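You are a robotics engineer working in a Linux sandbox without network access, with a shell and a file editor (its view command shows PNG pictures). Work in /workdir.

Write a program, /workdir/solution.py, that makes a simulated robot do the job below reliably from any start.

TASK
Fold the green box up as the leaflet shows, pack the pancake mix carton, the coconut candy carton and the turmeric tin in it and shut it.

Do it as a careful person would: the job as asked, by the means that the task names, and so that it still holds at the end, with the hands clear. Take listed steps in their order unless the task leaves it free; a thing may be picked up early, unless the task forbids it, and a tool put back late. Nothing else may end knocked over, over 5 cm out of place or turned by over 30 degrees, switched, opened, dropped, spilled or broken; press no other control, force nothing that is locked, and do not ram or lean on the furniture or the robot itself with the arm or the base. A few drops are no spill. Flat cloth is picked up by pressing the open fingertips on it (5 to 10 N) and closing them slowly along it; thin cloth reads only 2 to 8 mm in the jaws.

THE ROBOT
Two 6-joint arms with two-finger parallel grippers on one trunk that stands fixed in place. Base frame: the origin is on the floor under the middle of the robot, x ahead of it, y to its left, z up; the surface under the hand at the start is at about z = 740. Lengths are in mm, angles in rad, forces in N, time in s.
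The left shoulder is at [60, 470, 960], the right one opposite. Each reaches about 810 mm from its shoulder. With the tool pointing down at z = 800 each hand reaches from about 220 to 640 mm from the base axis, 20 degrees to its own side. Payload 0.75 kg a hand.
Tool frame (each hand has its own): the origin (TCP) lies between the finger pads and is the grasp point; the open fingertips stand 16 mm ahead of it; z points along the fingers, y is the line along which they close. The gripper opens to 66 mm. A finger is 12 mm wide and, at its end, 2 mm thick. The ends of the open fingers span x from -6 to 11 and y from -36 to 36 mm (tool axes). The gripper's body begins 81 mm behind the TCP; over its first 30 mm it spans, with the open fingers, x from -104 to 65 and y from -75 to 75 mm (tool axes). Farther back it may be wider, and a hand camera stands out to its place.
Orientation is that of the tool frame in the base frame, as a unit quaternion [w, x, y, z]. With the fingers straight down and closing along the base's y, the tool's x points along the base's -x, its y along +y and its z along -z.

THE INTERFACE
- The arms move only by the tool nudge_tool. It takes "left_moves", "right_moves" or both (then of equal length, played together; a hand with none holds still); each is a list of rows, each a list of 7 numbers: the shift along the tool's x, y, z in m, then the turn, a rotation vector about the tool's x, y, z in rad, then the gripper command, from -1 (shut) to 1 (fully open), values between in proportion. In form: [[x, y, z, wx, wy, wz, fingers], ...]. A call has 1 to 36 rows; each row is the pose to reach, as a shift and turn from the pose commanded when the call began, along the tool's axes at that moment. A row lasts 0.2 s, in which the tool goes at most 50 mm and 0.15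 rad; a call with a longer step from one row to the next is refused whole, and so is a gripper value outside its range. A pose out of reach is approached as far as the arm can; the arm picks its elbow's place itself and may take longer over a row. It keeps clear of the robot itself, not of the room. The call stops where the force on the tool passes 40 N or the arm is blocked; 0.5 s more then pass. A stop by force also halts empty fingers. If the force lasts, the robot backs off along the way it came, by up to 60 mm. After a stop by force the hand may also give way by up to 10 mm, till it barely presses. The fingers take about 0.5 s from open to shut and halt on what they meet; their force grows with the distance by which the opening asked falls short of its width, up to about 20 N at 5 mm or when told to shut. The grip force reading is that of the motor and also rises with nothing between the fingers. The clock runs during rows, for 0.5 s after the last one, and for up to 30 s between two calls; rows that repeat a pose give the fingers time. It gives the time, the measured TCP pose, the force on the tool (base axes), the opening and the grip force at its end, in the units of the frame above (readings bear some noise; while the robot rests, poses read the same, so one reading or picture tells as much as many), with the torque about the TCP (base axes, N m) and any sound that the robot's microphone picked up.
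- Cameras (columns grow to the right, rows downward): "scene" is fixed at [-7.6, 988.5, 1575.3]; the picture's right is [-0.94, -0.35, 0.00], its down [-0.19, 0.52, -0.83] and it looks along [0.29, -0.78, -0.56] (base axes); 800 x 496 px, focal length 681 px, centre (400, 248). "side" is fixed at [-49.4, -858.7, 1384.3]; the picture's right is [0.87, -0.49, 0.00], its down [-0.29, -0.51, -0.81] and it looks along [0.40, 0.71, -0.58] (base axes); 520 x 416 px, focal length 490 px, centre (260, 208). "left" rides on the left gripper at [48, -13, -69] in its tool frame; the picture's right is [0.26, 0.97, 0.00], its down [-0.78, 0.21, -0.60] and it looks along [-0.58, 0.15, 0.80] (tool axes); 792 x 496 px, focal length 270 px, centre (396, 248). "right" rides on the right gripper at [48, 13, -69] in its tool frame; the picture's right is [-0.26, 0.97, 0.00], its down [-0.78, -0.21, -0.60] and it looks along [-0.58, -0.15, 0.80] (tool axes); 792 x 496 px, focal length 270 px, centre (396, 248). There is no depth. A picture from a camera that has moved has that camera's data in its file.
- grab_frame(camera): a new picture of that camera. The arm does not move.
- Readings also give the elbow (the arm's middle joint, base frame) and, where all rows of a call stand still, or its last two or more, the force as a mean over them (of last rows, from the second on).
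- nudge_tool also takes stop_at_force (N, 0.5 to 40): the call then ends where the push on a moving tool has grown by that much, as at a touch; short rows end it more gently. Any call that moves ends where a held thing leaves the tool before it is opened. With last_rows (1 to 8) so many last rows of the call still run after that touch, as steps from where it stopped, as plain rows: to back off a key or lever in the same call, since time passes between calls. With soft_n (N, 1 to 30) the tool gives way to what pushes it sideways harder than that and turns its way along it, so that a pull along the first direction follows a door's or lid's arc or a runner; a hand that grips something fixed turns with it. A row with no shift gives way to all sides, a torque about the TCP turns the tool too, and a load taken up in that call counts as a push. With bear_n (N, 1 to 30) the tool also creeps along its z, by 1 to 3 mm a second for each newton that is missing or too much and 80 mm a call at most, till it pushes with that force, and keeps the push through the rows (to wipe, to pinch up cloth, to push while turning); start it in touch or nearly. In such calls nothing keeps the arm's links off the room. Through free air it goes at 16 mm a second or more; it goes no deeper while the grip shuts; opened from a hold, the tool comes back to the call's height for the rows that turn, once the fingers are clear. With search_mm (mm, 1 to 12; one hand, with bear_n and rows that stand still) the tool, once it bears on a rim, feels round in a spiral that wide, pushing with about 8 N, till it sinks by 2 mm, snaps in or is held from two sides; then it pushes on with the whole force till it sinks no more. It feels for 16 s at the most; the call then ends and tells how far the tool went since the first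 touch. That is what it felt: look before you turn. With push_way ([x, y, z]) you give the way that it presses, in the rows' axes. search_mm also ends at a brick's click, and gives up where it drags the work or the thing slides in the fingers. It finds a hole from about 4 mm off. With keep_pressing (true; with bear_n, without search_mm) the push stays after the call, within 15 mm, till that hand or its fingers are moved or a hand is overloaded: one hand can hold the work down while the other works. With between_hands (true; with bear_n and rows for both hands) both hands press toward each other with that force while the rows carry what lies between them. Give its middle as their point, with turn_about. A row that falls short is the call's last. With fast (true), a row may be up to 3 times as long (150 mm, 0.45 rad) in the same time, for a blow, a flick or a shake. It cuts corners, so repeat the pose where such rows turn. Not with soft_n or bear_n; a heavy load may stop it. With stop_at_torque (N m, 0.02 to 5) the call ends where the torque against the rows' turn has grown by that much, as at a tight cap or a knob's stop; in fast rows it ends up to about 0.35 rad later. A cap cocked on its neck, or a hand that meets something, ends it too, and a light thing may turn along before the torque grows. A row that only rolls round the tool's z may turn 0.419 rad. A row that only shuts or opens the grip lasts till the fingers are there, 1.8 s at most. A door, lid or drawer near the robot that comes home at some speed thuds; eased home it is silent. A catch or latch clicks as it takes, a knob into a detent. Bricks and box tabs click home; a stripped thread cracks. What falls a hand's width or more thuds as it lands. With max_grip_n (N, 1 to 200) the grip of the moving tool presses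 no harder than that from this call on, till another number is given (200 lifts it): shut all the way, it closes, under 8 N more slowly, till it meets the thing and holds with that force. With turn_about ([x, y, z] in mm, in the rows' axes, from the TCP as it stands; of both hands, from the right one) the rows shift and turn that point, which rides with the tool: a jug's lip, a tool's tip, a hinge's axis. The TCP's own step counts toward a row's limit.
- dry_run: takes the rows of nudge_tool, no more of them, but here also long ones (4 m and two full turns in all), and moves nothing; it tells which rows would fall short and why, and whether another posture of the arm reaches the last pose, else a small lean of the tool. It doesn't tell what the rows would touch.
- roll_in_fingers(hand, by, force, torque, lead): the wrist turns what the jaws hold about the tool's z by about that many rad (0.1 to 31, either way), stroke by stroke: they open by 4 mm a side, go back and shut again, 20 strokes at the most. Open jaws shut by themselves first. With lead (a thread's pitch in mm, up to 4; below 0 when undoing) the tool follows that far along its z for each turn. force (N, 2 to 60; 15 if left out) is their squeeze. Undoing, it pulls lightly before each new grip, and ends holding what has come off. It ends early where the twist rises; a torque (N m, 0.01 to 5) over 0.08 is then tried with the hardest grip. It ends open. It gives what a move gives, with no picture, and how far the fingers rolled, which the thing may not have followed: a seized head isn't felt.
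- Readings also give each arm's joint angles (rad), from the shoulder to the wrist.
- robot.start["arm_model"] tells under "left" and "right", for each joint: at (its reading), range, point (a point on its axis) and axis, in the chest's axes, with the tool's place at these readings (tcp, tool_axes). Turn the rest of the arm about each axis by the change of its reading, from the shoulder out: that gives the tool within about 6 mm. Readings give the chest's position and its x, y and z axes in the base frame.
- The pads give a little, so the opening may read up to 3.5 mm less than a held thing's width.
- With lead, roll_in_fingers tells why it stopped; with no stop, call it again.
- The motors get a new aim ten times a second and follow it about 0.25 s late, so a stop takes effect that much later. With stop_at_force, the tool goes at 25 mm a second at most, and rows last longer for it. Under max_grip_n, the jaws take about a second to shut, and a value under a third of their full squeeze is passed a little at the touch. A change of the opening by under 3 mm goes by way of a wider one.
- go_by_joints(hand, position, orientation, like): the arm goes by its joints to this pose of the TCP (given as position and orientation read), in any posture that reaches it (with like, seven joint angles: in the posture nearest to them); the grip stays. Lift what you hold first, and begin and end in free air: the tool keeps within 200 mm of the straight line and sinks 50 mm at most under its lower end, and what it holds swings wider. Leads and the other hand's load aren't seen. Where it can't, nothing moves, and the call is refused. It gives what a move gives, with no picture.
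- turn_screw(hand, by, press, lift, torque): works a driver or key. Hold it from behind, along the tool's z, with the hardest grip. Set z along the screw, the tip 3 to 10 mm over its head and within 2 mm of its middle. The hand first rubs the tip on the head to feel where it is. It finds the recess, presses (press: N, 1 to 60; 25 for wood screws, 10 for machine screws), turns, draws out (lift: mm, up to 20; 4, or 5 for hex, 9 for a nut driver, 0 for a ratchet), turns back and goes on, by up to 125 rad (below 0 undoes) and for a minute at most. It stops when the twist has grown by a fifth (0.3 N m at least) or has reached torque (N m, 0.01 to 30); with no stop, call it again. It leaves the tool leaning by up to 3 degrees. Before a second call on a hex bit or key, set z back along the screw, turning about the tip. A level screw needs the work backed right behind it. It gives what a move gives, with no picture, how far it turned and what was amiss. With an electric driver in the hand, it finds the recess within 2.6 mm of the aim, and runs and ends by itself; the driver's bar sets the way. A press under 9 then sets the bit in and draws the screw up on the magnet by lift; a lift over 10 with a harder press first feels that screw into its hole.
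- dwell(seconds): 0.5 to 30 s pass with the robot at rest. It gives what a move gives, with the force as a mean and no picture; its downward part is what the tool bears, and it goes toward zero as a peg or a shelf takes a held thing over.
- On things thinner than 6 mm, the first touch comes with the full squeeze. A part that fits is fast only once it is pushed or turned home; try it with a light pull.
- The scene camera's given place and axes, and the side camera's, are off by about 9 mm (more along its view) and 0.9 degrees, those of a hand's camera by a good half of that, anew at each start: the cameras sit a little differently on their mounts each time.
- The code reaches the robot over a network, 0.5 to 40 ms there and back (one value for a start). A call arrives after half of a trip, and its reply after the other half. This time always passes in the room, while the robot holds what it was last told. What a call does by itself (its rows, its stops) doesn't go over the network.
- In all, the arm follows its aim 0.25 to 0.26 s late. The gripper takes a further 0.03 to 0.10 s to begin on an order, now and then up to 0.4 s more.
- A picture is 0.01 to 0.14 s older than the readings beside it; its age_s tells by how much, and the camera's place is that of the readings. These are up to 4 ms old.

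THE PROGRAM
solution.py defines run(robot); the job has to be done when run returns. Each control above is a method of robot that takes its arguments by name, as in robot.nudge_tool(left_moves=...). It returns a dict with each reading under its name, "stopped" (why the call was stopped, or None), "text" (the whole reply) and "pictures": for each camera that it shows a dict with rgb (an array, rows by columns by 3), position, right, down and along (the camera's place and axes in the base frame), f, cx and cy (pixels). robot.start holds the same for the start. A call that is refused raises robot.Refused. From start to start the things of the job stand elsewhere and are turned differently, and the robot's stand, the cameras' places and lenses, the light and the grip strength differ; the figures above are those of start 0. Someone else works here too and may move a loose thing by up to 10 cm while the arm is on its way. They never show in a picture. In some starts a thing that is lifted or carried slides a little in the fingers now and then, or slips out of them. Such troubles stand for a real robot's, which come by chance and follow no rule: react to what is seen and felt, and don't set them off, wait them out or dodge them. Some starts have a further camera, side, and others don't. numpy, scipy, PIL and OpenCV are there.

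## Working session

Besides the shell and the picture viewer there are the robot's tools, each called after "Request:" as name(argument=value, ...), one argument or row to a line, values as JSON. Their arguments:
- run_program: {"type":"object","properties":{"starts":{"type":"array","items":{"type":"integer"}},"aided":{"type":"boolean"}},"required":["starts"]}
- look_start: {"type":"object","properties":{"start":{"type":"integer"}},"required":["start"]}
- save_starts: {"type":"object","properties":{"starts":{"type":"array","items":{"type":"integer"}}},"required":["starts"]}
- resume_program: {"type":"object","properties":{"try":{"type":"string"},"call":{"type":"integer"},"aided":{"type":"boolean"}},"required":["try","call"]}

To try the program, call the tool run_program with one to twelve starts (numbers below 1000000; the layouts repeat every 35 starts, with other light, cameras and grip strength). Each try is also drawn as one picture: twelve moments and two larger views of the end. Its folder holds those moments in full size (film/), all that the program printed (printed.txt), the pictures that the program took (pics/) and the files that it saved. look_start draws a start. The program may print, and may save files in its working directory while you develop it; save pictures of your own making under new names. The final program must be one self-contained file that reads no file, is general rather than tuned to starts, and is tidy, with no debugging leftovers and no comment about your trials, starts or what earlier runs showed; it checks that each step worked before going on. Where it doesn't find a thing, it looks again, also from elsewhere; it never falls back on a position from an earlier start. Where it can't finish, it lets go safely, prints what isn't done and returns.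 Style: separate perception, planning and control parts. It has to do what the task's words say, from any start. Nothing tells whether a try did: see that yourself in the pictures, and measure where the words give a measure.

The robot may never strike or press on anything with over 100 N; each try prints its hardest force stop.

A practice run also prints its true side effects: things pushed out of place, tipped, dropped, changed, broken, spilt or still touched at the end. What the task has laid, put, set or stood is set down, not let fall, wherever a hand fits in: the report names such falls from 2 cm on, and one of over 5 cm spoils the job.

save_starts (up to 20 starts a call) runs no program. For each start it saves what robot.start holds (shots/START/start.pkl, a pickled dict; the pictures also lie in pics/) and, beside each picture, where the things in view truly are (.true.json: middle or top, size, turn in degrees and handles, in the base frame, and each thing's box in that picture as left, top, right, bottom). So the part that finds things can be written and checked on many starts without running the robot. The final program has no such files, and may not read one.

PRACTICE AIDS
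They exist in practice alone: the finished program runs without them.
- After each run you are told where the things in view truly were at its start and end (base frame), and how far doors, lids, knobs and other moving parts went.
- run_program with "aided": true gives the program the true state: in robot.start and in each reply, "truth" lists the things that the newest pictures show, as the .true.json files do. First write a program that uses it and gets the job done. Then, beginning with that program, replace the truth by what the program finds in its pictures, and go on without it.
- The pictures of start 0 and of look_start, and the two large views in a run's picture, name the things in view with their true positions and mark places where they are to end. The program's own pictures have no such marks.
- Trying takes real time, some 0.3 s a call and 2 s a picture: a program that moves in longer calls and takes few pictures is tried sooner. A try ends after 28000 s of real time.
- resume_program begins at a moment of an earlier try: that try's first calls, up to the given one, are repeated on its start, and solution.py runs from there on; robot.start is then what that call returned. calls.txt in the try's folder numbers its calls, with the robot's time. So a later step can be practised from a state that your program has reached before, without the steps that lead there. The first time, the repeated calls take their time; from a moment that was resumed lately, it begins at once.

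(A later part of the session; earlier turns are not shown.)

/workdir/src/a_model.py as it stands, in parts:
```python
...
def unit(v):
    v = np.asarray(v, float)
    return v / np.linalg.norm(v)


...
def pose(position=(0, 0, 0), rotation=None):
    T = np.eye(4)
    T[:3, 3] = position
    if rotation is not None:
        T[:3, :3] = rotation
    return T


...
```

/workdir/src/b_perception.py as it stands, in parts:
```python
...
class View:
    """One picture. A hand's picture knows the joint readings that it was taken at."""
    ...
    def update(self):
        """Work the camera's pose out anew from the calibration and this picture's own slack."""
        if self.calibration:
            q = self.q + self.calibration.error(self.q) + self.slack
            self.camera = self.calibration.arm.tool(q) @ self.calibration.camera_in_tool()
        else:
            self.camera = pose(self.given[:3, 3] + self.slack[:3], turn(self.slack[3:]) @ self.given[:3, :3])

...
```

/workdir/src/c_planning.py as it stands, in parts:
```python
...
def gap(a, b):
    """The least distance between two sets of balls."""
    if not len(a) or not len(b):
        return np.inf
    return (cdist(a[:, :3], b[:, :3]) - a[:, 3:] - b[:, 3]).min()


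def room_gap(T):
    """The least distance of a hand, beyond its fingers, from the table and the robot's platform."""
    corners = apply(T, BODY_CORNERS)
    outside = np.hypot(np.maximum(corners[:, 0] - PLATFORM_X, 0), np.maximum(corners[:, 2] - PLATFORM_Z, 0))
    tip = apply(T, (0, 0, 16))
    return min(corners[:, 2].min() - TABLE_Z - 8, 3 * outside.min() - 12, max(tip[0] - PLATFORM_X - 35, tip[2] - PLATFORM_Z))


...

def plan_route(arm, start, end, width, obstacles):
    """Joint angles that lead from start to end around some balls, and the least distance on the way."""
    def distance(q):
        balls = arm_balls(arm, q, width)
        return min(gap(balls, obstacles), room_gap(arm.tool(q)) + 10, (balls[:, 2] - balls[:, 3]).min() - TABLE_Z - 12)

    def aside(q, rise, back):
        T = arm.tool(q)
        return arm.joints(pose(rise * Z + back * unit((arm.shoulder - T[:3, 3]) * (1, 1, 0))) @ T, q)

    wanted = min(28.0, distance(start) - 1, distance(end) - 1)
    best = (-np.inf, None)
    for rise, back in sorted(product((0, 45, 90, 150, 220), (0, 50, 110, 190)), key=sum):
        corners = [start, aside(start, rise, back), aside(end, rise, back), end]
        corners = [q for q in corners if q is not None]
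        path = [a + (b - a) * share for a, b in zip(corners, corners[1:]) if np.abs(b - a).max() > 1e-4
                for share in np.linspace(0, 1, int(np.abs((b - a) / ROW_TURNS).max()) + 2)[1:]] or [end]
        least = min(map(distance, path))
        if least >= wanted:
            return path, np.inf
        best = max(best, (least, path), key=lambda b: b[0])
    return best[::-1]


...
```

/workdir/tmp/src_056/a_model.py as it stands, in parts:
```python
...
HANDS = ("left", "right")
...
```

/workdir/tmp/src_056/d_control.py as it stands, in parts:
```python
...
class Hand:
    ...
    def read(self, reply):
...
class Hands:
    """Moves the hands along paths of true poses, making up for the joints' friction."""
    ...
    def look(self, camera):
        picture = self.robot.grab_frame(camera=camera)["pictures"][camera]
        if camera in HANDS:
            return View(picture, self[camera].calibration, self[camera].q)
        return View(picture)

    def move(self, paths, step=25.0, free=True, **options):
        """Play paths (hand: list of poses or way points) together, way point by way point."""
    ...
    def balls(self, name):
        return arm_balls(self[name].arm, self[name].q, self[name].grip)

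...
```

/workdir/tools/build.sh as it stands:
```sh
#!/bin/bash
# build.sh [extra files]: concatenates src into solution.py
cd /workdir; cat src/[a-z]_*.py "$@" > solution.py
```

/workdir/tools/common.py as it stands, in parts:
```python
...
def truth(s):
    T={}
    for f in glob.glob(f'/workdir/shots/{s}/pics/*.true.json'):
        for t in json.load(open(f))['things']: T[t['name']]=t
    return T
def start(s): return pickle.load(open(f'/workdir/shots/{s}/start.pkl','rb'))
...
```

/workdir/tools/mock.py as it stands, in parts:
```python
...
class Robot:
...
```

```bash
cd /workdir; cat dev/e23.py; cat dev/e20.py; cat dev/e15.py; cat tools/mock.py
```

```text
def hw(S,a,up,inward,tilt):
    way=S.way(1,S.edge(a)[0]+5-inward,up,tilt,push=polar(-2,a)); return Way(way.T,0.0,way.push,way.at)
def trial(J,worker,S,tilt,grip,deep,extra):
    hands,hand=J.hands,J.hands[worker]
    ang=lambda:np.degrees(true_box(hands).angles[S.name])
    def st():
        b=true_box(hands); a=b.angles[S.name]; p=S.on(b).place(hand.pose,1,hand.width)
        return '[%.1f r%.1f u%.1f w%.0f F%.0f,%.0f]'%(np.degrees(a),p@(np.cos(a),np.sin(a)),p@(-np.sin(a),np.cos(a)),hand.width,*S.across(hand.force))
    hands.move({worker:[S.way(1,S.length+9,9,SCOOP)]},max_grip_n=200); hands.settle(worker)
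    for k in range(2):
        if ang()>0.8: break
        J.catch_edge(worker,S,0); J.nudge_edge(worker,S,0)
    out='t%d g%.1f d%d e%d: '%(tilt,grip,deep,extra)
    J.touch_down(worker,S.way(1,S.length+5,-CARD/2,tilt)); out+=st()
    T=hand.goal
    hands.move({worker:[Way(pose(-Z*deep*k)@T,g) for k,g in ((0.3,OPEN),(0.5,0),(0.7,0),(0.85,0),(1,0),(1,0),(1,0),(1,0))]},step=50,free=False,max_grip_n=grip); out+=st()
    first=S.place(hand.pose,1,hand.width)[1]-np.sin(rad(-tilt))*(OPEN-hand.width)/2
    hand.restart_from(hw(S,0,first-7,0,tilt))
    ways=[hw(S,0,first-low,extra,tilt) for low in (5,3,2)]
    up=first
    for k in range(6):
        up+=(4,4,2,2,2,2)[k]
        ways+=[hw(S,0,up-2,extra,tilt),hw(S,0,up,extra,tilt)]
        hands.move({worker:ways},step=4,free=False,slew=0.008,max_grip_n=grip); ways=[]
        out+=st()
        if ang()>10 or hand.width<6 or (k and ang()<1.5 and S.place(hand.pose,1,hand.width)[0]<44): break
    print(out)
    hands.set_grip(worker,[OPEN]*2,200)
    hands.move({worker:[S.way(1,S.length+12,18,SCOOP)]},step=12,free=False)
    if ang()>1.5:
        hands.move({worker:[S.way(1,S.length-8,18,SCOOP),S.way(1,S.length-8,0,SCOOP,push=(0,-5)),S.way(1,S.length-8,18,SCOOP)]},step=8,free=False)
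def run(robot):
    J=job(robot); H=J.hands; state(J)
    Job.report=lambda *a:None
    M=os.environ.get('MOCK')
    if M: Job.locate=lambda s:None
    for name in ('far side','near side'):
        try:
            worker,stance,pin=plan_fold(J.arms,J.box,name,60,J.fixed)
            print("==",name,worker,stance.along,stance.lean,stance.flip,"pin",np.round(apply(inverse(stance.frame)@pin.T,pin.at)))
            J.park(other(worker))
            J.go(worker,stance.way(1,stance.length+8,40,SCOOP))
            J.press({other(worker):pin},22)
            for p in ((-11,6,4,0),(-18,6,5,0),(-11,5,2,2),(-18,5,3,0),(-11,7,6,-2),(-24,6,6,0)):
                J.locate()
                trial(J,worker,stance.on(J.box),*p)
            J.let_up(*HANDS); J.locate()
        except Failed as e: print('FAIL',e); J.let_up(*HANDS)
def run(robot):
    J=job(robot); state(J)
    M=os.environ.get('MOCK')
    if M: Job.get_behind=lambda s,w,st:(s.lift_panel(w,st),st)[1];Job.locate=lambda s:None
    for n,a in (('far wing',164),('near wing',164),('flap',110)):
        J.fold_over(n,a,5 if a>130 else 2); state(J)
        if M: J.box=J.box.folded({n:rad(.6*(a-10))})
    J.park('right')
    J.tow(on_table(385,30,np.pi)); state(J)
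    if M: J.box.place=on_table(385,30,np.pi)
    J.shut()
    J.park('left'); J.park('right'); J.hands.dwell(5); J.locate(); state(J)
def run(robot):
    J=job(robot)
    state(J)
    if os.environ.get('MOCK'): Job.get_behind=lambda s,w,st:(s.lift_panel(w,st),st)[1];Job.locate=lambda s:None
    J.drag(on_table(375,0,np.pi)); state(J)
    if os.environ.get('MOCK'): J.box.place=on_table(375,0,np.pi)
    J.fold_ears('front',154); state(J)
    J.fold_ears('back',160); state(J)
    J.fold_front(); state(J)
"""mock.py [run_dir call]: runs solution.py on an ideal robot to catch errors"""
import sys,os,pickle,glob,json,io,contextlib; os.environ['MOCK']='1'
sys.path.insert(0,'/workdir'); sys.path.insert(0,'/workdir/tools')
import numpy as np, solution as S, common
s0=common.start(0)
class Robot:
    class Refused(Exception): pass
    def __init__(s,start):
        s.start=start; s.arm={h:S.Arm(h,s0) for h in S.HANDS}; s.r=dict(start); s.t=0; s.calls=0
        s.q={h:np.array(start[h+'_joint angles'])[S.Arm.JOINTS] for h in S.HANDS}
    def nudge_tool(s,**k):
        s.calls+=1
        for h in S.HANDS:
            rows=k.get(h+'_moves')
            if not rows: continue
            T0=s.arm[h].tool(s.q[h]); n=len(rows)
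            for r in rows:
                q=s.arm[h].joints(T0@S.pose(np.array(r[:3])*1000,S.turn(r[3:6])),s.q[h])
                if q is None: print('MOCK unreachable',h); continue
                s.q[h]=q
            s.r[h+'_joint angles']=list(np.insert(s.q[h],2,0)); s.r[h+'_position']=list(s.arm[h].tool(s.q[h])[:3,3]); s.r[h+'_grip_width']=(rows[-1][6]+1)*33
        s.t+=n*.2+.5
        return dict(s.r,stopped=None,text='')
    def grab_frame(s,camera): s.calls+=1; return dict(pictures={camera:s0['pictures'][camera]},truth=s.r.get('truth',[]))
    def go_by_joints(s,**k): return dict(s.r,stopped=None,text='')
    def dwell(s,seconds): return dict(s.r,stopped=None,text='')
if len(sys.argv)>2:
    t=[l.split()[1] for l in open(sys.argv[1]+'/calls.txt') if l.split()[0]==sys.argv[2]][0]
    fs=[f for f in glob.glob('/workdir/tmp/st/*.pkl') if abs(float(os.path.basename(f).split('_')[0])-float(t))<.06]
    start=pickle.load(open(max(fs,key=os.path.getmtime),'rb'))['reply']
else:
    d=pickle.load(open('/workdir/tmp/state_cal12.pkl','rb')); start=dict(s0)
    for h in S.HANDS:
        q=d['hands'][h]['q']; start[h+'_joint angles']=list(np.insert(q,2,0)); start[h+'_position']=list(S.Arm(h,s0).tool(q)[:3,3])
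    start['truth']=list(common.truth(12).values())
R=Robot(start); out=io.StringIO()
try:
    with contextlib.redirect_stdout(out): S.run(R)
finally:
    L=out.getvalue().split('\n'); print('\n'.join([l for l in L[:-4] if 'MOCK' in l][:8]+L[-int(os.environ.get("N",4)):])); print('mock time',round(R.t),'calls',R.calls)
```

```bash
cd /workdir; cat tools/common.py; cat tools/t8.py; python3 - <<'E'
import sys; sys.path.insert(0,'tools')
import common, numpy as np
for s in range(35):
    T=common.truth(s)
    f=lambda n:(np.round(T[n]['centre'][:2]).astype(int).tolist(),round(T[n]['yaw'])) if n in T else None
    print(s,f('green box'),f('pancake mix carton'),f('coconut candy carton'),f('turmeric tin'),[f(n) for n in T if 'leaflet' in n])
print(list(common.truth(0)))
E
```

```text
import json,glob,pickle,numpy as np,cv2
def loadpic(path):
    p=json.load(open(path+'.json'))
    for k in ('position','right','down','along'): p[k]=np.array(p[k],float)
    p['rgb']=cv2.imread(path+'.png')[:,:,::-1].copy()
    return p
def truth(s):
    T={}
    for f in glob.glob(f'/workdir/shots/{s}/pics/*.true.json'):
        for t in json.load(open(f))['things']: T[t['name']]=t
    return T
def start(s): return pickle.load(open(f'/workdir/shots/{s}/start.pkl','rb'))
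def proj(p,P):
    d=np.asarray(P,float)-p['position']; z=d@p['along']
    return np.stack([p['cx']+p['f']*(d@p['right'])/z,p['cy']+p['f']*(d@p['down'])/z],-1)
import sys,time; sys.path.insert(0,'/workdir/tools')
from common import *
exec(''.join(open(f).read() for f in sorted(glob.glob('/workdir/src/[a-c]_*.py'))))
for s in (map(int,sys.argv[1:]) if sys.argv[1:] else range(35)):
    T=truth(s); t0=time.time()
    V=[View(loadpic(f'/workdir/shots/{s}/pics/000_{c}')) for c in ('scene','left','right')]
    b=find_blank(V); g=T['green box']; t1=time.time()
    out='%2d box %s'%(s,np.round([*g['centre'][:2],g['yaw']%360]).astype(int))
    out+=' err %s'%(None if b is None else np.round([*(b[:2,3]-g['centre'][:2]),np.degrees(wrap(yaw_of(b)-rad(g['yaw'])))]).astype(int))
    L=find_leaflet(V); out+=' edge %d leaf %s'%(find_table_edge(V),None if L is None else np.round([*L[:2,3],np.degrees(yaw_of(L))]).astype(int))
    if 'leaflet' in T: out+='(%d %d %d)'%(T['leaflet']['centre'][0]-96,T['leaflet']['centre'][1],T['leaflet']['yaw']+90)
    for n in GOODS:
        c,p=find_good(V,n); out+=' | %.1f %s'%(c,np.round(np.linalg.norm(p[:2,3]-T[n]['centre'][:2])).astype(int) if n in T else '?')
        if n in T: out+=' @%d,%d'%tuple(T[n]['centre'][:2])
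    print(out,'%.1f %.1f'%(t1-t0,time.time()-t1))
0 ([416, 10], 178) ([409, -531], 136) ([437, 346], 148) ([328, 304], -40) []
1 ([449, 106], 178) ([502, -442], 96) ([494, 388], -168) ([654, 269], -119) []
2 ([452, 101], 147) ([420, -397], -48) ([411, 419], 164) ([608, 330], -38) []
3 ([420, 112], -168) ([468, -513], 20) ([435, 426], 11) ([325, 366], 13) []
4 ([423, 87], -173) ([592, -499], 161) ([668, 226], -174) ([463, 376], -68) []
5 ([364, 50], 176) ([433, -427], -94) ([317, 367], 100) ([559, 310], 131) []
6 ([475, -29], 168) ([598, -497], -169) ([672, 263], -105) ([482, 308], -50) []
7 ([452, 101], -176) ([520, -404], -113) ([541, 428], -63) ([312, 407], 28) []
8 ([409, 0], -172) ([355, -446], 140) ([418, 303], 114) ([301, 274], 2) []
9 ([332, 31], 144) ([544, -431], -118) ([399, 324], -102) ([314, 377], 150) [([650, 23], -94)]
10 ([437, 30], -170) ([394, -430], 175) ([400, 307], 4) ([397, 486], -83) []
11 ([495, 30], 173) ([516, -467], -68) ([593, 405], -107) ([488, 431], -15) []
12 ([459, 78], -175) ([408, -432], -172) ([631, 349], -27) ([300, 374], -114) []
13 ([448, 80], 179) ([529, -398], -151) ([477, 421], 116) ([354, 388], 96) []
14 ([380, 100], -163) ([574, -426], 113) ([648, 350], -150) ([323, 487], 120) []
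15 ([404, -29], 164) ([464, -496], 85) ([496, 276], -161) ([359, 295], -76) []
16 ([367, 43], 145) ([363, -446], 31) ([503, 320], -37) ([397, 313], 121) []
17 ([405, 33], 160) ([598, -418], -155) ([623, 266], -16) ([380, 323], -118) []
18 ([460, 7], -175) ([575, -448], 104) ([528, 341], 51) ([373, 351], -18) []
19 ([388, 75], 165) ([324, -379], 39) ([384, 501], -111) ([533, 344], -120) []
20 ([425, 4], 149) ([398, -441], 137) ([481, 448], -55) ([324, 377], 142) []
21 ([412, -48], 155) ([609, -446], 8) ([487, 232], -88) ([316, 399], -167) []
22 ([425, 172], 153) ([354, -324], -16) ([628, 472], -50) ([439, 517], -95) []
23 ([400, 113], -173) ([395, -404], 49) ([624, 329], 44) ([388, 503], -123) []
24 ([395, 84], 164) ([626, -320], 178) ([523, 441], -100) ([401, 415], -109) []
25 ([373, -59], 165) ([463, -484], -158) ([448, 234], 4) ([314, 267], -145) []
26 ([375, -38], 157) ([575, -489], 139) ([315, 382], 10) ([351, 276], -14) []
27 ([395, 79], -171) ([410, -476], 58) ([553, 379], 55) ([286, 320], -81) []
28 ([472, 23], -180) ([513, -473], -114) ([420, 353], 84) ([285, 333], 8) []
29 ([449, 36], -176) ([282, -396], 93) ([493, 328], -52) ([349, 301], -55) []
30 ([439, 249], -177) ([351, -335], -5) ([418, 548], 80) ([316, 519], 2) []
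31 ([492, 33], 166) ([462, -479], -29) ([346, 261], 18) ([594, 356], 180) []
32 ([295, 32], -166) ([490, -398], 22) ([455, 315], -42) ([343, 479], -45) []
33 ([412, 45], 172) ([337, -418], -168) ([492, 310], -24) ([305, 353], 101) []
34 ([414, 99], 168) ([445, -415], 83) ([706, 374], 40) ([396, 372], 136) []
['green box', 'pancake mix carton', 'green box inside', 'coconut candy carton', 'turmeric tin', 'green box right back ear', 'green box right lid wing', 'green box right front ear', 'green box back wall', 'green box lid', 'green box wall top', 'green box front wall', 'green box inner wall', 'green box right side', 'green box left back ear', 'green box lid flap']
```

```bash
cd /workdir; python3 - <<'E'
import re
p='src/c_planning.py'; s=open(p).read()
s=s.replace('''def plan_route(arm''','''def looking_pose(side, x, y, z, ahead, inward, roll):
    """A hand's pose for a picture: its fingers lean ahead and inward, and its camera is rolled inward."""
    along = unit((ahead, -inward * side, -1))
    toward = np.array([-np.cos(roll), np.sin(roll) * side, 0])
    toward = unit(toward - along * (toward @ along))
    return pose((x, y * side, z), np.array([toward, np.cross(along, toward), along]).T)


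HIGH_LOOKS = [(380, 300, 980, 0.6, 0.0, 0.0), (330, 360, 980, 0.12, 0.0, 0.0)]
INNER_LOOKS = [(330, 40, 860, 0.3, 0.5, 1.2), (440, 50, 825, 0.5, 0.5, 2.2), (310, 20, 825, 0.1, 0.7, -0.4),
               (400, 70, 815, 0.2, 0.3, -1.3)]
OUTER_LOOKS = [(400, 300, 835, 0.0, 0.1, 1.5), (440, 310, 815, 0.4, -0.1, 1.9), (350, 280, 820, -0.1, 0.7, 1.2),
               (320, 290, 880, 0.3, 0.6, 0.5)]


def plan_route(arm''')
open(p,'w').write(s)
E
cat > dev/e24.py <<'E'
import time
def dump_views(views,name,extra=None):
    pickle.dump(dict(views=[dict(rgb=cv2.imencode('.png',v.rgb)[1],f=v.f,c=v.centre+.5,given=v.given,q=v.q,hand=None if v.calibration is None else ('left' if v.calibration.arm.side>0 else 'right'),values=None if v.calibration is None else v.calibration.values) for v in views],extra=extra),open(name+'.pkl','wb'))
def run(robot):
    t0=time.time(); print('wall',time.strftime('%X'))
    H=Hands(robot)
    views=[View(p,H[c].calibration,H[c].q) if c in HANDS else View(p) for c,p in robot.start['pictures'].items()]
    T={t['name']:t for t in robot.start['truth']}
    def both(a,b):
        poses={'left':looking_pose(1,*a),'right':looking_pose(-1,*b)}
        H.move({h:[P,P] for h,P in poses.items()},step=45)
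        for h in HANDS: views.append(H.look(h))
        T.update({t['name']:t for t in H.reply.get('truth',[])})
        if os.environ.get('MOCK'): print(round(gap(H.balls('left'),H.balls('right'))),[round(room_gap(P)) for P in poses.values()])
    for a in HIGH_LOOKS: both(a,a)
    views.append(H.look('scene'))
    for a,b in zip(INNER_LOOKS,OUTER_LOOKS): both(a,b)
    both(OUTER_LOOKS[3],OUTER_LOOKS[3]) if 0 else H.move({'left':[looking_pose(1,*OUTER_LOOKS[3])]},step=45)
    for a,b in list(zip(OUTER_LOOKS,INNER_LOOKS))[::-1]: both(a,b)
    H.move({'right':[looking_pose(-1,*OUTER_LOOKS[3])]},step=45)
    dump_views(views,'survey',T)
    print('wall',time.strftime('%X'),round(time.time()-t0),'sim',H.reply['t'])
E
tools/build.sh dev/common_dev.py dev/e24.py; cd tmp; N=20 python3 ../tools/mock.py; rm -f survey.pkl
```

```text
MOCK unreachable right
MOCK unreachable left
MOCK unreachable right
MOCK unreachable right
MOCK unreachable right
MOCK unreachable right
MOCK unreachable right
MOCK unreachable right
MOCK unreachable right
MOCK unreachable right
MOCK unreachable right
MOCK unreachable right
MOCK unreachable right
MOCK unreachable right
MOCK unreachable right
MOCK unreachable right
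MOCK unreachable right
MOCK unreachable right
MOCK unreachable right
MOCK unreachable right
MOCK unreachable right
MOCK unreachable right
MOCK unreachable right
MOCK unreachable right
MOCK unreachable right
MOCK unreachable right
wall 19:56:18 1 sim 0.0

mock time 73 calls 36
```

```bash
cd /workdir; python3 - <<'E'
p='tools/mock.py'; s=open(p).read()
a=s.index("else:\n    d=pickle.load(open('/workdir/tmp/state_cal12"); b=s.index("R=Robot(start)")
s=s[:a]+"else:\n    start=dict(s0,truth=list(common.truth(0).values()))\n"+s[b:]
open(p,'w').write(s)
E
cd tmp; N=20 python3 ../tools/mock.py; rm -f survey.pkl
```

```text
wall 19:56:25
446 [180, 180]
563 [127, 127]
202 [126, 151]
196 [94, 108]
242 [93, 92]
288 [114, 116]
287 [116, 114]
241 [92, 93]
196 [108, 94]
205 [151, 126]
wall 19:56:27 1 sim 0.0

mock time 42 calls 33
```

Request:
run_program(
  starts=[5,9,30,25,2],
  aided=true,
)

```text
start 5: the program ran to its end; ended at 43 s after 33 calls; force stops 0; side effects: none; picture: runs/059_start5/film.png
truly, at the start (base frame, mm): green box middle [364.0, 50.0, 741.0], turned 176.0 degrees; pancake mix carton middle [433.0, -427.0, 752.0], turned -94.0 degrees; green box inside top [364.0, 48.0, 743.0], turned 176.0 degrees; coconut candy carton middle [317.0, 367.0, 750.0], turned 100.0 degrees; turmeric tin middle [559.0, 310.0, 751.0], turned 131.0 degrees; green box inner wall middle [375.0, 232.0, 741.0], turned to -0.0 degrees (shut 90.0, open 0.0); green box wall top middle [373.0, 203.0, 741.0], turned to -0.0 degrees (shut 90.0, open 0.0); green box back wall middle [356.0, -73.0, 741.0], turned to -0.0 degrees (shut 90.0, open 0.0); green box lid middle [349.0, -191.0, 741.0], turned to 0.0 degrees (shut 90.0, open 0.0); green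 box front wall middle [371.0, 173.0, 741.0], turned to -0.0 degrees (shut 90.0, open 0.0); green box right back ear middle [238.0, -65.0, 741.0], turned to 0.0 degrees (shut 90.0, open 0.0); green box right lid wing middle [241.0, -188.0, 741.0], turned to 0.0 degrees (shut 90.0, open 0.0); green box left front ear middle [489.0, 165.0, 741.0], turned to -0.0 degrees (shut 90.0, open 0.0); green box left back ear middle [474.0, -80.0, 741.0], turned to 0.0 degrees (shut 90.0, open 0.0); green box left lid wing middle [456.0, -201.0, 741.0], turned to 0.0 degrees (shut 90.0, open 0.0); green box right front ear middle [253.0, 179.0, 741.0], turned to -0.0 degrees (shut 90.0, open 0.0)
truly, at the end (base frame, mm): green box middle [364.0, 50.0, 741.0], turned 176.0 degrees; pancake mix carton middle [433.0, -427.0, 752.0], turned -94.0 degrees; green box inside top [364.0, 48.0, 743.0], turned 176.0 degrees; coconut candy carton middle [317.0, 367.0, 750.0], turned 100.0 degrees; turmeric tin middle [559.0, 310.0, 751.0], turned 131.0 degrees; green box inner wall middle [375.0, 232.0, 741.0], turned to -0.0 degrees (shut 90.0, open 0.0); green box wall top middle [373.0, 203.0, 741.0], turned to -0.0 degrees (shut 90.0, open 0.0); green box lid flap middle [342.0, -304.0, 741.0], turned to 0.0 degrees (shut 90.0, open 0.0); green box front wall middle [371.0, 173.0, 741.0], turned to -0.0 degrees (shut 90.0, open 0.0); green box lid middle [349.0, -191.0, 741.0], turned to 0.0 degrees (shut 90.0, open 0.0); green box left front ear middle [489.0, 165.0, 741.0], turned to -0.0 degrees (shut 90.0, open 0.0); green box right lid wing middle [241.0, -188.0, 741.0], turned to 0.0 degrees (shut 90.0, open 0.0); green box left lid wing middle [456.0, -201.0, 741.0], turned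 to 0.0 degrees (shut 90.0, open 0.0); green box right front ear middle [253.0, 179.0, 741.0], turned to -0.0 degrees (shut 90.0, open 0.0); green box back wall middle [356.0, -73.0, 741.0], turned to -0.0 degrees (shut 90.0, open 0.0); green box right back ear middle [238.0, -65.0, 741.0], turned to 0.0 degrees (shut 90.0, open 0.0)
truly, parts that move: green box inner wall turns from 90 (shut) to 0 (open) degrees: -0 at the start, -0 to -0 on the way, -0 at the end; green box wall top turns from 90 (shut) to 0 (open) degrees: -0 at the start, -0 to -0 on the way, -0 at the end; green box back wall turns from 90 (shut) to 0 (open) degrees: -0 at the start, -0 to -0 on the way, -0 at the end; green box lid turns from 90 (shut) to 0 (open) degrees: 0 at the start, 0 to 0 on the way, 0 at the end; green box front wall turns from 90 (shut) to 0 (open) degrees: -0 at the start, -0 to -0 on the way, -0 at the end; green box right back ear turns from 90 (shut) to 0 (open) degrees: 0 at the start, 0 to 0 on the way, 0 at the end; green box right lid wing turns from 90 (shut) to 0 (open) degrees: 0 at the start, 0 to 0 on the way, 0 at the end; green box left front ear turns from 90 (shut) to 0 (open) degrees: -0 at the start, -0 to -0 on the way, -0 at the end
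wall 19:57:50
wall 19:59:00 69 sim 43.2

start 9: the program ran to its end; ended at 43 s after 33 calls; force stops 0; side effects: none; picture: runs/059_start9/film.png
truly, at the start (base frame, mm): green box middle [332.0, 31.0, 741.0], turned 144.0 degrees; pancake mix carton middle [544.0, -431.0, 752.0], turned -118.0 degrees; green box inside top [331.0, 29.0, 743.0], turned 144.0 degrees; coconut candy carton middle [399.0, 324.0, 750.0], turned -102.0 degrees; turmeric tin middle [314.0, 377.0, 751.0], turned 150.0 degrees; green box inner wall middle [438.0, 179.0, 741.0], turned to -0.0 degrees (shut 90.0, open 0.0); green box wall top middle [421.0, 155.0, 741.0], turned to -0.0 degrees (shut 90.0, open 0.0); green box front wall middle [404.0, 131.0, 741.0], turned to -0.0 degrees (shut 90.0, open 0.0); green box right front ear middle [307.0, 199.0, 741.0], turned to -0.0 degrees (shut 90.0, open 0.0); green box left front ear middle [499.0, 62.0, 741.0], turned to -0.0 degrees (shut 90.0, open 0.0); green box right side middle [236.0, 99.0, 741.0], turned to 0.0 degrees (shut 90.0, open 0.0); green box back wall middle [260.0, -70.0, 741.0], turned to -0.0 degrees (shut 90.0, open 0.0); leaflet middle [650.0, 23.0, 873.0], turned -94.0 degrees; green box left back ear middle [356.0, -138.0, 741.0], turned to 0.0 degrees (shut 90.0, open 0.0); green box left side middle [428.0, -38.0, 741.0], turned to -0.0 degrees (shut 90.0, open 0.0); green box lid middle [191.0, -166.0, 741.0], turned to -0.0 degrees (shut 90.0, open 0.0)
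truly, at the end (base frame, mm): green box middle [332.0, 31.0, 741.0], turned 144.0 degrees; pancake mix carton middle [544.0, -431.0, 752.0], turned -118.0 degrees; green box inside top [331.0, 29.0, 743.0], turned 144.0 degrees; coconut candy carton middle [399.0, 324.0, 750.0], turned -102.0 degrees; turmeric tin middle [314.0, 377.0, 751.0], turned 150.0 degrees; green box inner wall middle [438.0, 179.0, 741.0], turned to -0.0 degrees (shut 90.0, open 0.0); green box left lid wing middle [277.0, -231.0, 741.0], turned to 0.0 degrees (shut 90.0, open 0.0); green box right front ear middle [307.0, 199.0, 741.0], turned to -0.0 degrees (shut 90.0, open 0.0); green box wall top middle [421.0, 155.0, 741.0], turned to -0.0 degrees (shut 90.0, open 0.0); green box front wall middle [404.0, 131.0, 741.0], turned to -0.0 degrees (shut 90.0, open 0.0); green box left back ear middle [356.0, -138.0, 741.0], turned to 0.0 degrees (shut 90.0, open 0.0); green box lid middle [191.0, -166.0, 741.0], turned to -0.0 degrees (shut 90.0, open 0.0); green box lid flap middle [125.0, -258.0, 741.0], turned to 0.0 degrees (shut 90.0, open 0.0); green box left front ear middle [499.0, 62.0, 741.0], turned to -0.0 degrees (shut 90.0, open 0.0); green box back wall middle [260.0, -70.0, 741.0], turned to -0.0 degrees (shut 90.0, open 0.0); green box right side middle [236.0, 99.0, 741.0], turned to 0.0 degrees (shut 90.0, open 0.0)
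truly, parts that move: green box inner wall turns from 90 (shut) to 0 (open) degrees: -0 at the start, -0 to -0 on the way, -0 at the end; green box wall top turns from 90 (shut) to 0 (open) degrees: -0 at the start, -0 to -0 on the way, -0 at the end; green box front wall turns from 90 (shut) to 0 (open) degrees: -0 at the start, -0 to -0 on the way, -0 at the end; green box right front ear turns from 90 (shut) to 0 (open) degrees: -0 at the start, -0 to -0 on the way, -0 at the end; green box left front ear turns from 90 (shut) to 0 (open) degrees: -0 at the start, -0 to -0 on the way, -0 at the end; green box right side turns from 90 (shut) to 0 (open) degrees: 0 at the start, 0 to 0 on the way, 0 at the end; green box back wall turns from 90 (shut) to 0 (open) degrees: -0 at the start, -0 to -0 on the way, -0 at the end; green box left back ear turns from 90 (shut) to 0 (open) degrees: 0 at the start, 0 to 0 on the way, 0 at the end
wall 19:58:23
wall 19:59:32 69 sim 43.4

start 30: the program ran to its end; ended at 44 s after 33 calls; force stops 0; side effects: none; picture: runs/059_start30/film.png
truly, at the start (base frame, mm): green box middle [439.0, 249.0, 741.0], turned -177.0 degrees; pancake mix carton middle [351.0, -335.0, 752.0], turned -5.0 degrees; green box inside top [439.0, 247.0, 743.0], turned -177.0 degrees; coconut candy carton middle [418.0, 548.0, 750.0], turned 80.0 degrees; turmeric tin middle [316.0, 519.0, 751.0], turned 2.0 degrees; green box right lid wing middle [343.0, -1.0, 741.0], turned to 0.0 degrees (shut 90.0, open 0.0); green box right back ear middle [327.0, 121.0, 741.0], turned to 0.0 degrees (shut 90.0, open 0.0); green box inner wall middle [431.0, 431.0, 741.0], turned to -0.0 degrees (shut 90.0, open 0.0);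 green box wall top middle [432.0, 402.0, 741.0], turned to -0.0 degrees (shut 90.0, open 0.0); green box front wall middle [434.0, 372.0, 741.0], turned to -0.0 degrees (shut 90.0, open 0.0); green box lid middle [451.0, 8.0, 741.0], turned to 0.0 degrees (shut 90.0, open 0.0); green box right front ear middle [316.0, 366.0, 741.0], turned to -0.0 degrees (shut 90.0, open 0.0); green box back wall middle [445.0, 126.0, 741.0], turned to -0.0 degrees (shut 90.0, open 0.0); green box right side middle [321.0, 244.0, 741.0], turned to 0.0 degrees (shut 90.0, open 0.0); green box left front ear middle [551.0, 377.0, 741.0], turned to -0.0 degrees (shut 90.0, open 0.0); green box lid flap middle [456.0, -105.0, 741.0], turned to 0.0 degrees (shut 90.0, open 0.0)
truly, at the end (base frame, mm): green box middle [439.0, 249.0, 741.0], turned -177.0 degrees; pancake mix carton middle [351.0, -335.0, 752.0], turned -5.0 degrees; green box inside top [439.0, 247.0, 743.0], turned -177.0 degrees; coconut candy carton middle [418.0, 548.0, 750.0], turned 80.0 degrees; turmeric tin middle [316.0, 519.0, 751.0], turned 2.0 degrees; green box front wall middle [434.0, 372.0, 741.0], turned to -0.0 degrees (shut 90.0, open 0.0); green box right side middle [321.0, 244.0, 741.0], turned to 0.0 degrees (shut 90.0, open 0.0); green box wall top middle [432.0, 402.0, 741.0], turned to -0.0 degrees (shut 90.0, open 0.0); green box right front ear middle [316.0, 366.0, 741.0], turned to -0.0 degrees (shut 90.0, open 0.0); green box inner wall middle [431.0, 431.0, 741.0], turned to -0.0 degrees (shut 90.0, open 0.0); green box left side middle [557.0, 255.0, 741.0], turned to 0.0 degrees (shut 90.0, open 0.0); green box left front ear middle [551.0, 377.0, 741.0], turned to -0.0 degrees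 (shut 90.0, open 0.0); green box back wall middle [445.0, 126.0, 741.0], turned to -0.0 degrees (shut 90.0, open 0.0); green box right back ear middle [327.0, 121.0, 741.0], turned to 0.0 degrees (shut 90.0, open 0.0); green box left back ear middle [563.0, 132.0, 741.0], turned to 0.0 degrees (shut 90.0, open 0.0); green box lid flap middle [456.0, -105.0, 741.0], turned to 0.0 degrees (shut 90.0, open 0.0)
truly, parts that move: green box right lid wing turns from 90 (shut) to 0 (open) degrees: 0 at the start, 0 to 0 on the way, 0 at the end; green box right back ear turns from 90 (shut) to 0 (open) degrees: 0 at the start, 0 to 0 on the way, 0 at the end; green box inner wall turns from 90 (shut) to 0 (open) degrees: -0 at the start, -0 to -0 on the way, -0 at the end; green box wall top turns from 90 (shut) to 0 (open) degrees: -0 at the start, -0 to -0 on the way, -0 at the end; green box front wall turns from 90 (shut) to 0 (open) degrees: -0 at the start, -0 to -0 on the way, -0 at the end; green box lid turns from 90 (shut) to 0 (open) degrees: 0 at the start, 0 to 0 on the way, 0 at the end; green box right front ear turns from 90 (shut) to 0 (open) degrees: -0 at the start, -0 to -0 on the way, -0 at the end; green box back wall turns from 90 (shut) to 0 (open) degrees: -0 at the start, -0 to -0 on the way, -0 at the end
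wall 19:57:51
wall 19:59:02 71 sim 44.1

start 25: the program ran to its end; ended at 44 s after 33 calls; force stops 0; side effects: none; picture: runs/059_start25/film.png
truly, at the start (base frame, mm): green box middle [373.0, -59.0, 741.0], turned 165.0 degrees; pancake mix carton middle [463.0, -484.0, 752.0], turned -158.0 degrees; green box inside top [372.0, -60.0, 743.0], turned 165.0 degrees; coconut candy carton middle [448.0, 234.0, 750.0], turned 4.0 degrees; turmeric tin middle [314.0, 267.0, 751.0], turned -145.0 degrees; green box back wall middle [340.0, -177.0, 741.0], turned to -0.0 degrees (shut 90.0, open 0.0); green box left back ear middle [454.0, -208.0, 741.0], turned to 0.0 degrees (shut 90.0, open 0.0); green box right front ear middle [292.0, 91.0, 741.0], turned to -0.0 degrees (shut 90.0, open 0.0); green box wall top middle [413.0, 89.0, 741.0], turned to -0.0 degrees (shut 90.0, open 0.0); green box lid middle [308.0, -291.0, 741.0], turned to 0.0 degrees (shut 90.0, open 0.0); green box inner wall middle [421.0, 117.0, 741.0], turned to -0.0 degrees (shut 90.0, open 0.0); green box front wall middle [405.0, 60.0, 741.0], turned to -0.0 degrees (shut 90.0, open 0.0); green box left lid wing middle [411.0, -323.0, 741.0], turned to 0.0 degrees (shut 90.0, open 0.0); green box right back ear middle [226.0, -145.0, 741.0], turned to 0.0 degrees (shut 90.0, open 0.0); green box left side middle [486.0, -90.0, 741.0], turned to 0.0 degrees (shut 90.0, open 0.0); green box right side middle [259.0, -27.0, 741.0], turned to 0.0 degrees (shut 90.0, open 0.0)
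truly, at the end (base frame, mm): green box middle [373.0, -59.0, 741.0], turned 165.0 degrees; pancake mix carton middle [463.0, -484.0, 752.0], turned -158.0 degrees; green box inside top [372.0, -60.0, 743.0], turned 165.0 degrees; coconut candy carton middle [448.0, 234.0, 750.0], turned 4.0 degrees; turmeric tin middle [314.0, 267.0, 751.0], turned -145.0 degrees; green box lid middle [308.0, -291.0, 741.0], turned to 0.0 degrees (shut 90.0, open 0.0); green box left lid wing middle [411.0, -323.0, 741.0], turned to 0.0 degrees (shut 90.0, open 0.0); green box back wall middle [340.0, -177.0, 741.0], turned to -0.0 degrees (shut 90.0, open 0.0); green box right lid wing middle [203.0, -266.0, 741.0], turned to 0.0 degrees (shut 90.0, open 0.0); green box lid flap middle [278.0, -401.0, 741.0], turned to 0.0 degrees (shut 90.0, open 0.0); green box inner wall middle [421.0, 117.0, 741.0], turned to -0.0 degrees (shut 90.0, open 0.0); green box left back ear middle [454.0, -208.0, 741.0], turned to 0.0 degrees (shut 90.0, open 0.0); green box right back ear middle [226.0, -145.0, 741.0], turned to 0.0 degrees (shut 90.0, open 0.0); green box wall top middle [413.0, 89.0, 741.0], turned to -0.0 degrees (shut 90.0, open 0.0); green box right front ear middle [292.0, 91.0, 741.0], turned to -0.0 degrees (shut 90.0, open 0.0); green box front wall middle [405.0, 60.0, 741.0], turned to -0.0 degrees (shut 90.0, open 0.0)
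truly, parts that move: green box back wall turns from 90 (shut) to 0 (open) degrees: -0 at the start, -0 to -0 on the way, -0 at the end; green box left back ear turns from 90 (shut) to 0 (open) degrees: 0 at the start, 0 to 0 on the way, 0 at the end; green box right front ear turns from 90 (shut) to 0 (open) degrees: -0 at the start, -0 to -0 on the way, -0 at the end; green box wall top turns from 90 (shut) to 0 (open) degrees: -0 at the start, -0 to -0 on the way, -0 at the end; green box lid turns from 90 (shut) to 0 (open) degrees: 0 at the start, 0 to 0 on the way, 0 at the end; green box inner wall turns from 90 (shut) to 0 (open) degrees: -0 at the start, -0 to -0 on the way, -0 at the end; green box front wall turns from 90 (shut) to 0 (open) degrees: -0 at the start, -0 to -0 on the way, -0 at the end; green box left lid wing turns from 90 (shut) to 0 (open) degrees: 0 at the start, 0 to 0 on the way, 0 at the end
wall 19:57:50
wall 19:59:01 71 sim 44.0

start 2: the program ran to its end; ended at 44 s after 33 calls; force stops 0; side effects: none; picture: runs/059_start2/film.png
truly, at the start (base frame, mm): green box middle [452.0, 101.0, 741.0], turned 147.0 degrees; pancake mix carton middle [420.0, -397.0, 752.0], turned -48.0 degrees; green box inside top [451.0, 100.0, 743.0], turned 147.0 degrees; coconut candy carton middle [411.0, 419.0, 750.0], turned 164.0 degrees; turmeric tin middle [608.0, 330.0, 751.0], turned -38.0 degrees; green box lid middle [319.0, -100.0, 741.0], turned to -0.0 degrees (shut 90.0, open 0.0); green box right lid wing middle [227.0, -44.0, 741.0], turned to 0.0 degrees (shut 90.0, open 0.0); green box back wall middle [384.0, -2.0, 741.0], turned to -0.0 degrees (shut 90.0, open 0.0); green box right back ear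 middle [286.0, 64.0, 741.0], turned to 0.0 degrees (shut 90.0, open 0.0); green box lid flap middle [256.0, -195.0, 741.0], turned to 0.0 degrees (shut 90.0, open 0.0); green box left lid wing middle [407.0, -163.0, 741.0], turned to 0.0 degrees (shut 90.0, open 0.0); green box left back ear middle [483.0, -66.0, 741.0], turned to 0.0 degrees (shut 90.0, open 0.0); green box right front ear middle [421.0, 268.0, 741.0], turned to -0.0 degrees (shut 90.0, open 0.0); green box right side middle [354.0, 166.0, 741.0], turned to 0.0 degrees (shut 90.0, open 0.0); green box front wall middle [520.0, 204.0, 741.0], turned to -0.0 degrees (shut 90.0, open 0.0); green box wall top middle [537.0, 229.0, 741.0], turned to -0.0 degrees (shut 90.0, open 0.0)
truly, at the end (base frame, mm): green box middle [452.0, 101.0, 741.0], turned 147.0 degrees; pancake mix carton middle [420.0, -397.0, 752.0], turned -48.0 degrees; green box inside top [451.0, 100.0, 743.0], turned 147.0 degrees; coconut candy carton middle [411.0, 419.0, 750.0], turned 164.0 degrees; turmeric tin middle [608.0, 330.0, 751.0], turned -38.0 degrees; green box right front ear middle [421.0, 268.0, 741.0], turned to -0.0 degrees (shut 90.0, open 0.0); green box right side middle [354.0, 166.0, 741.0], turned to 0.0 degrees (shut 90.0, open 0.0); green box wall top middle [537.0, 229.0, 741.0], turned to -0.0 degrees (shut 90.0, open 0.0); green box front wall middle [520.0, 204.0, 741.0], turned to -0.0 degrees (shut 90.0, open 0.0); green box lid flap middle [256.0, -195.0, 741.0], turned to 0.0 degrees (shut 90.0, open 0.0); green box inner wall middle [553.0, 253.0, 741.0], turned to -0.0 degrees (shut 90.0, open 0.0); green box left lid wing middle [407.0, -163.0, 741.0], turned to 0.0 degrees (shut 90.0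, open 0.0); green box lid middle [319.0, -100.0, 741.0], turned to -0.0 degrees (shut 90.0, open 0.0); green box right back ear middle [286.0, 64.0, 741.0], turned to 0.0 degrees (shut 90.0, open 0.0); green box left front ear middle [618.0, 138.0, 741.0], turned to -0.0 degrees (shut 90.0, open 0.0); green box right lid wing middle [227.0, -44.0, 741.0], turned to 0.0 degrees (shut 90.0, open 0.0)
truly, parts that move: green box lid turns from 90 (shut) to 0 (open) degrees: -0 at the start, -0 to -0 on the way, -0 at the end; green box right lid wing turns from 90 (shut) to 0 (open) degrees: 0 at the start, 0 to 0 on the way, 0 at the end; green box back wall turns from 90 (shut) to 0 (open) degrees: -0 at the start, -0 to -0 on the way, -0 at the end; green box right back ear turns from 90 (shut) to 0 (open) degrees: 0 at the start, 0 to 0 on the way, 0 at the end; green box lid flap turns from 90 (shut) to 0 (open) degrees: 0 at the start, 0 to 0 on the way, 0 at the end; green box left lid wing turns from 90 (shut) to 0 (open) degrees: 0 at the start, 0 to 0 on the way, 0 at the end; green box left back ear turns from 90 (shut) to 0 (open) degrees: 0 at the start, 0 to 0 on the way, 0 at the end; green box right front ear turns from 90 (shut) to 0 (open) degrees: -0 at the start, -0 to -0 on the way, -0 at the end
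wall 19:57:48
wall 19:59:00 72 sim 44.3
```

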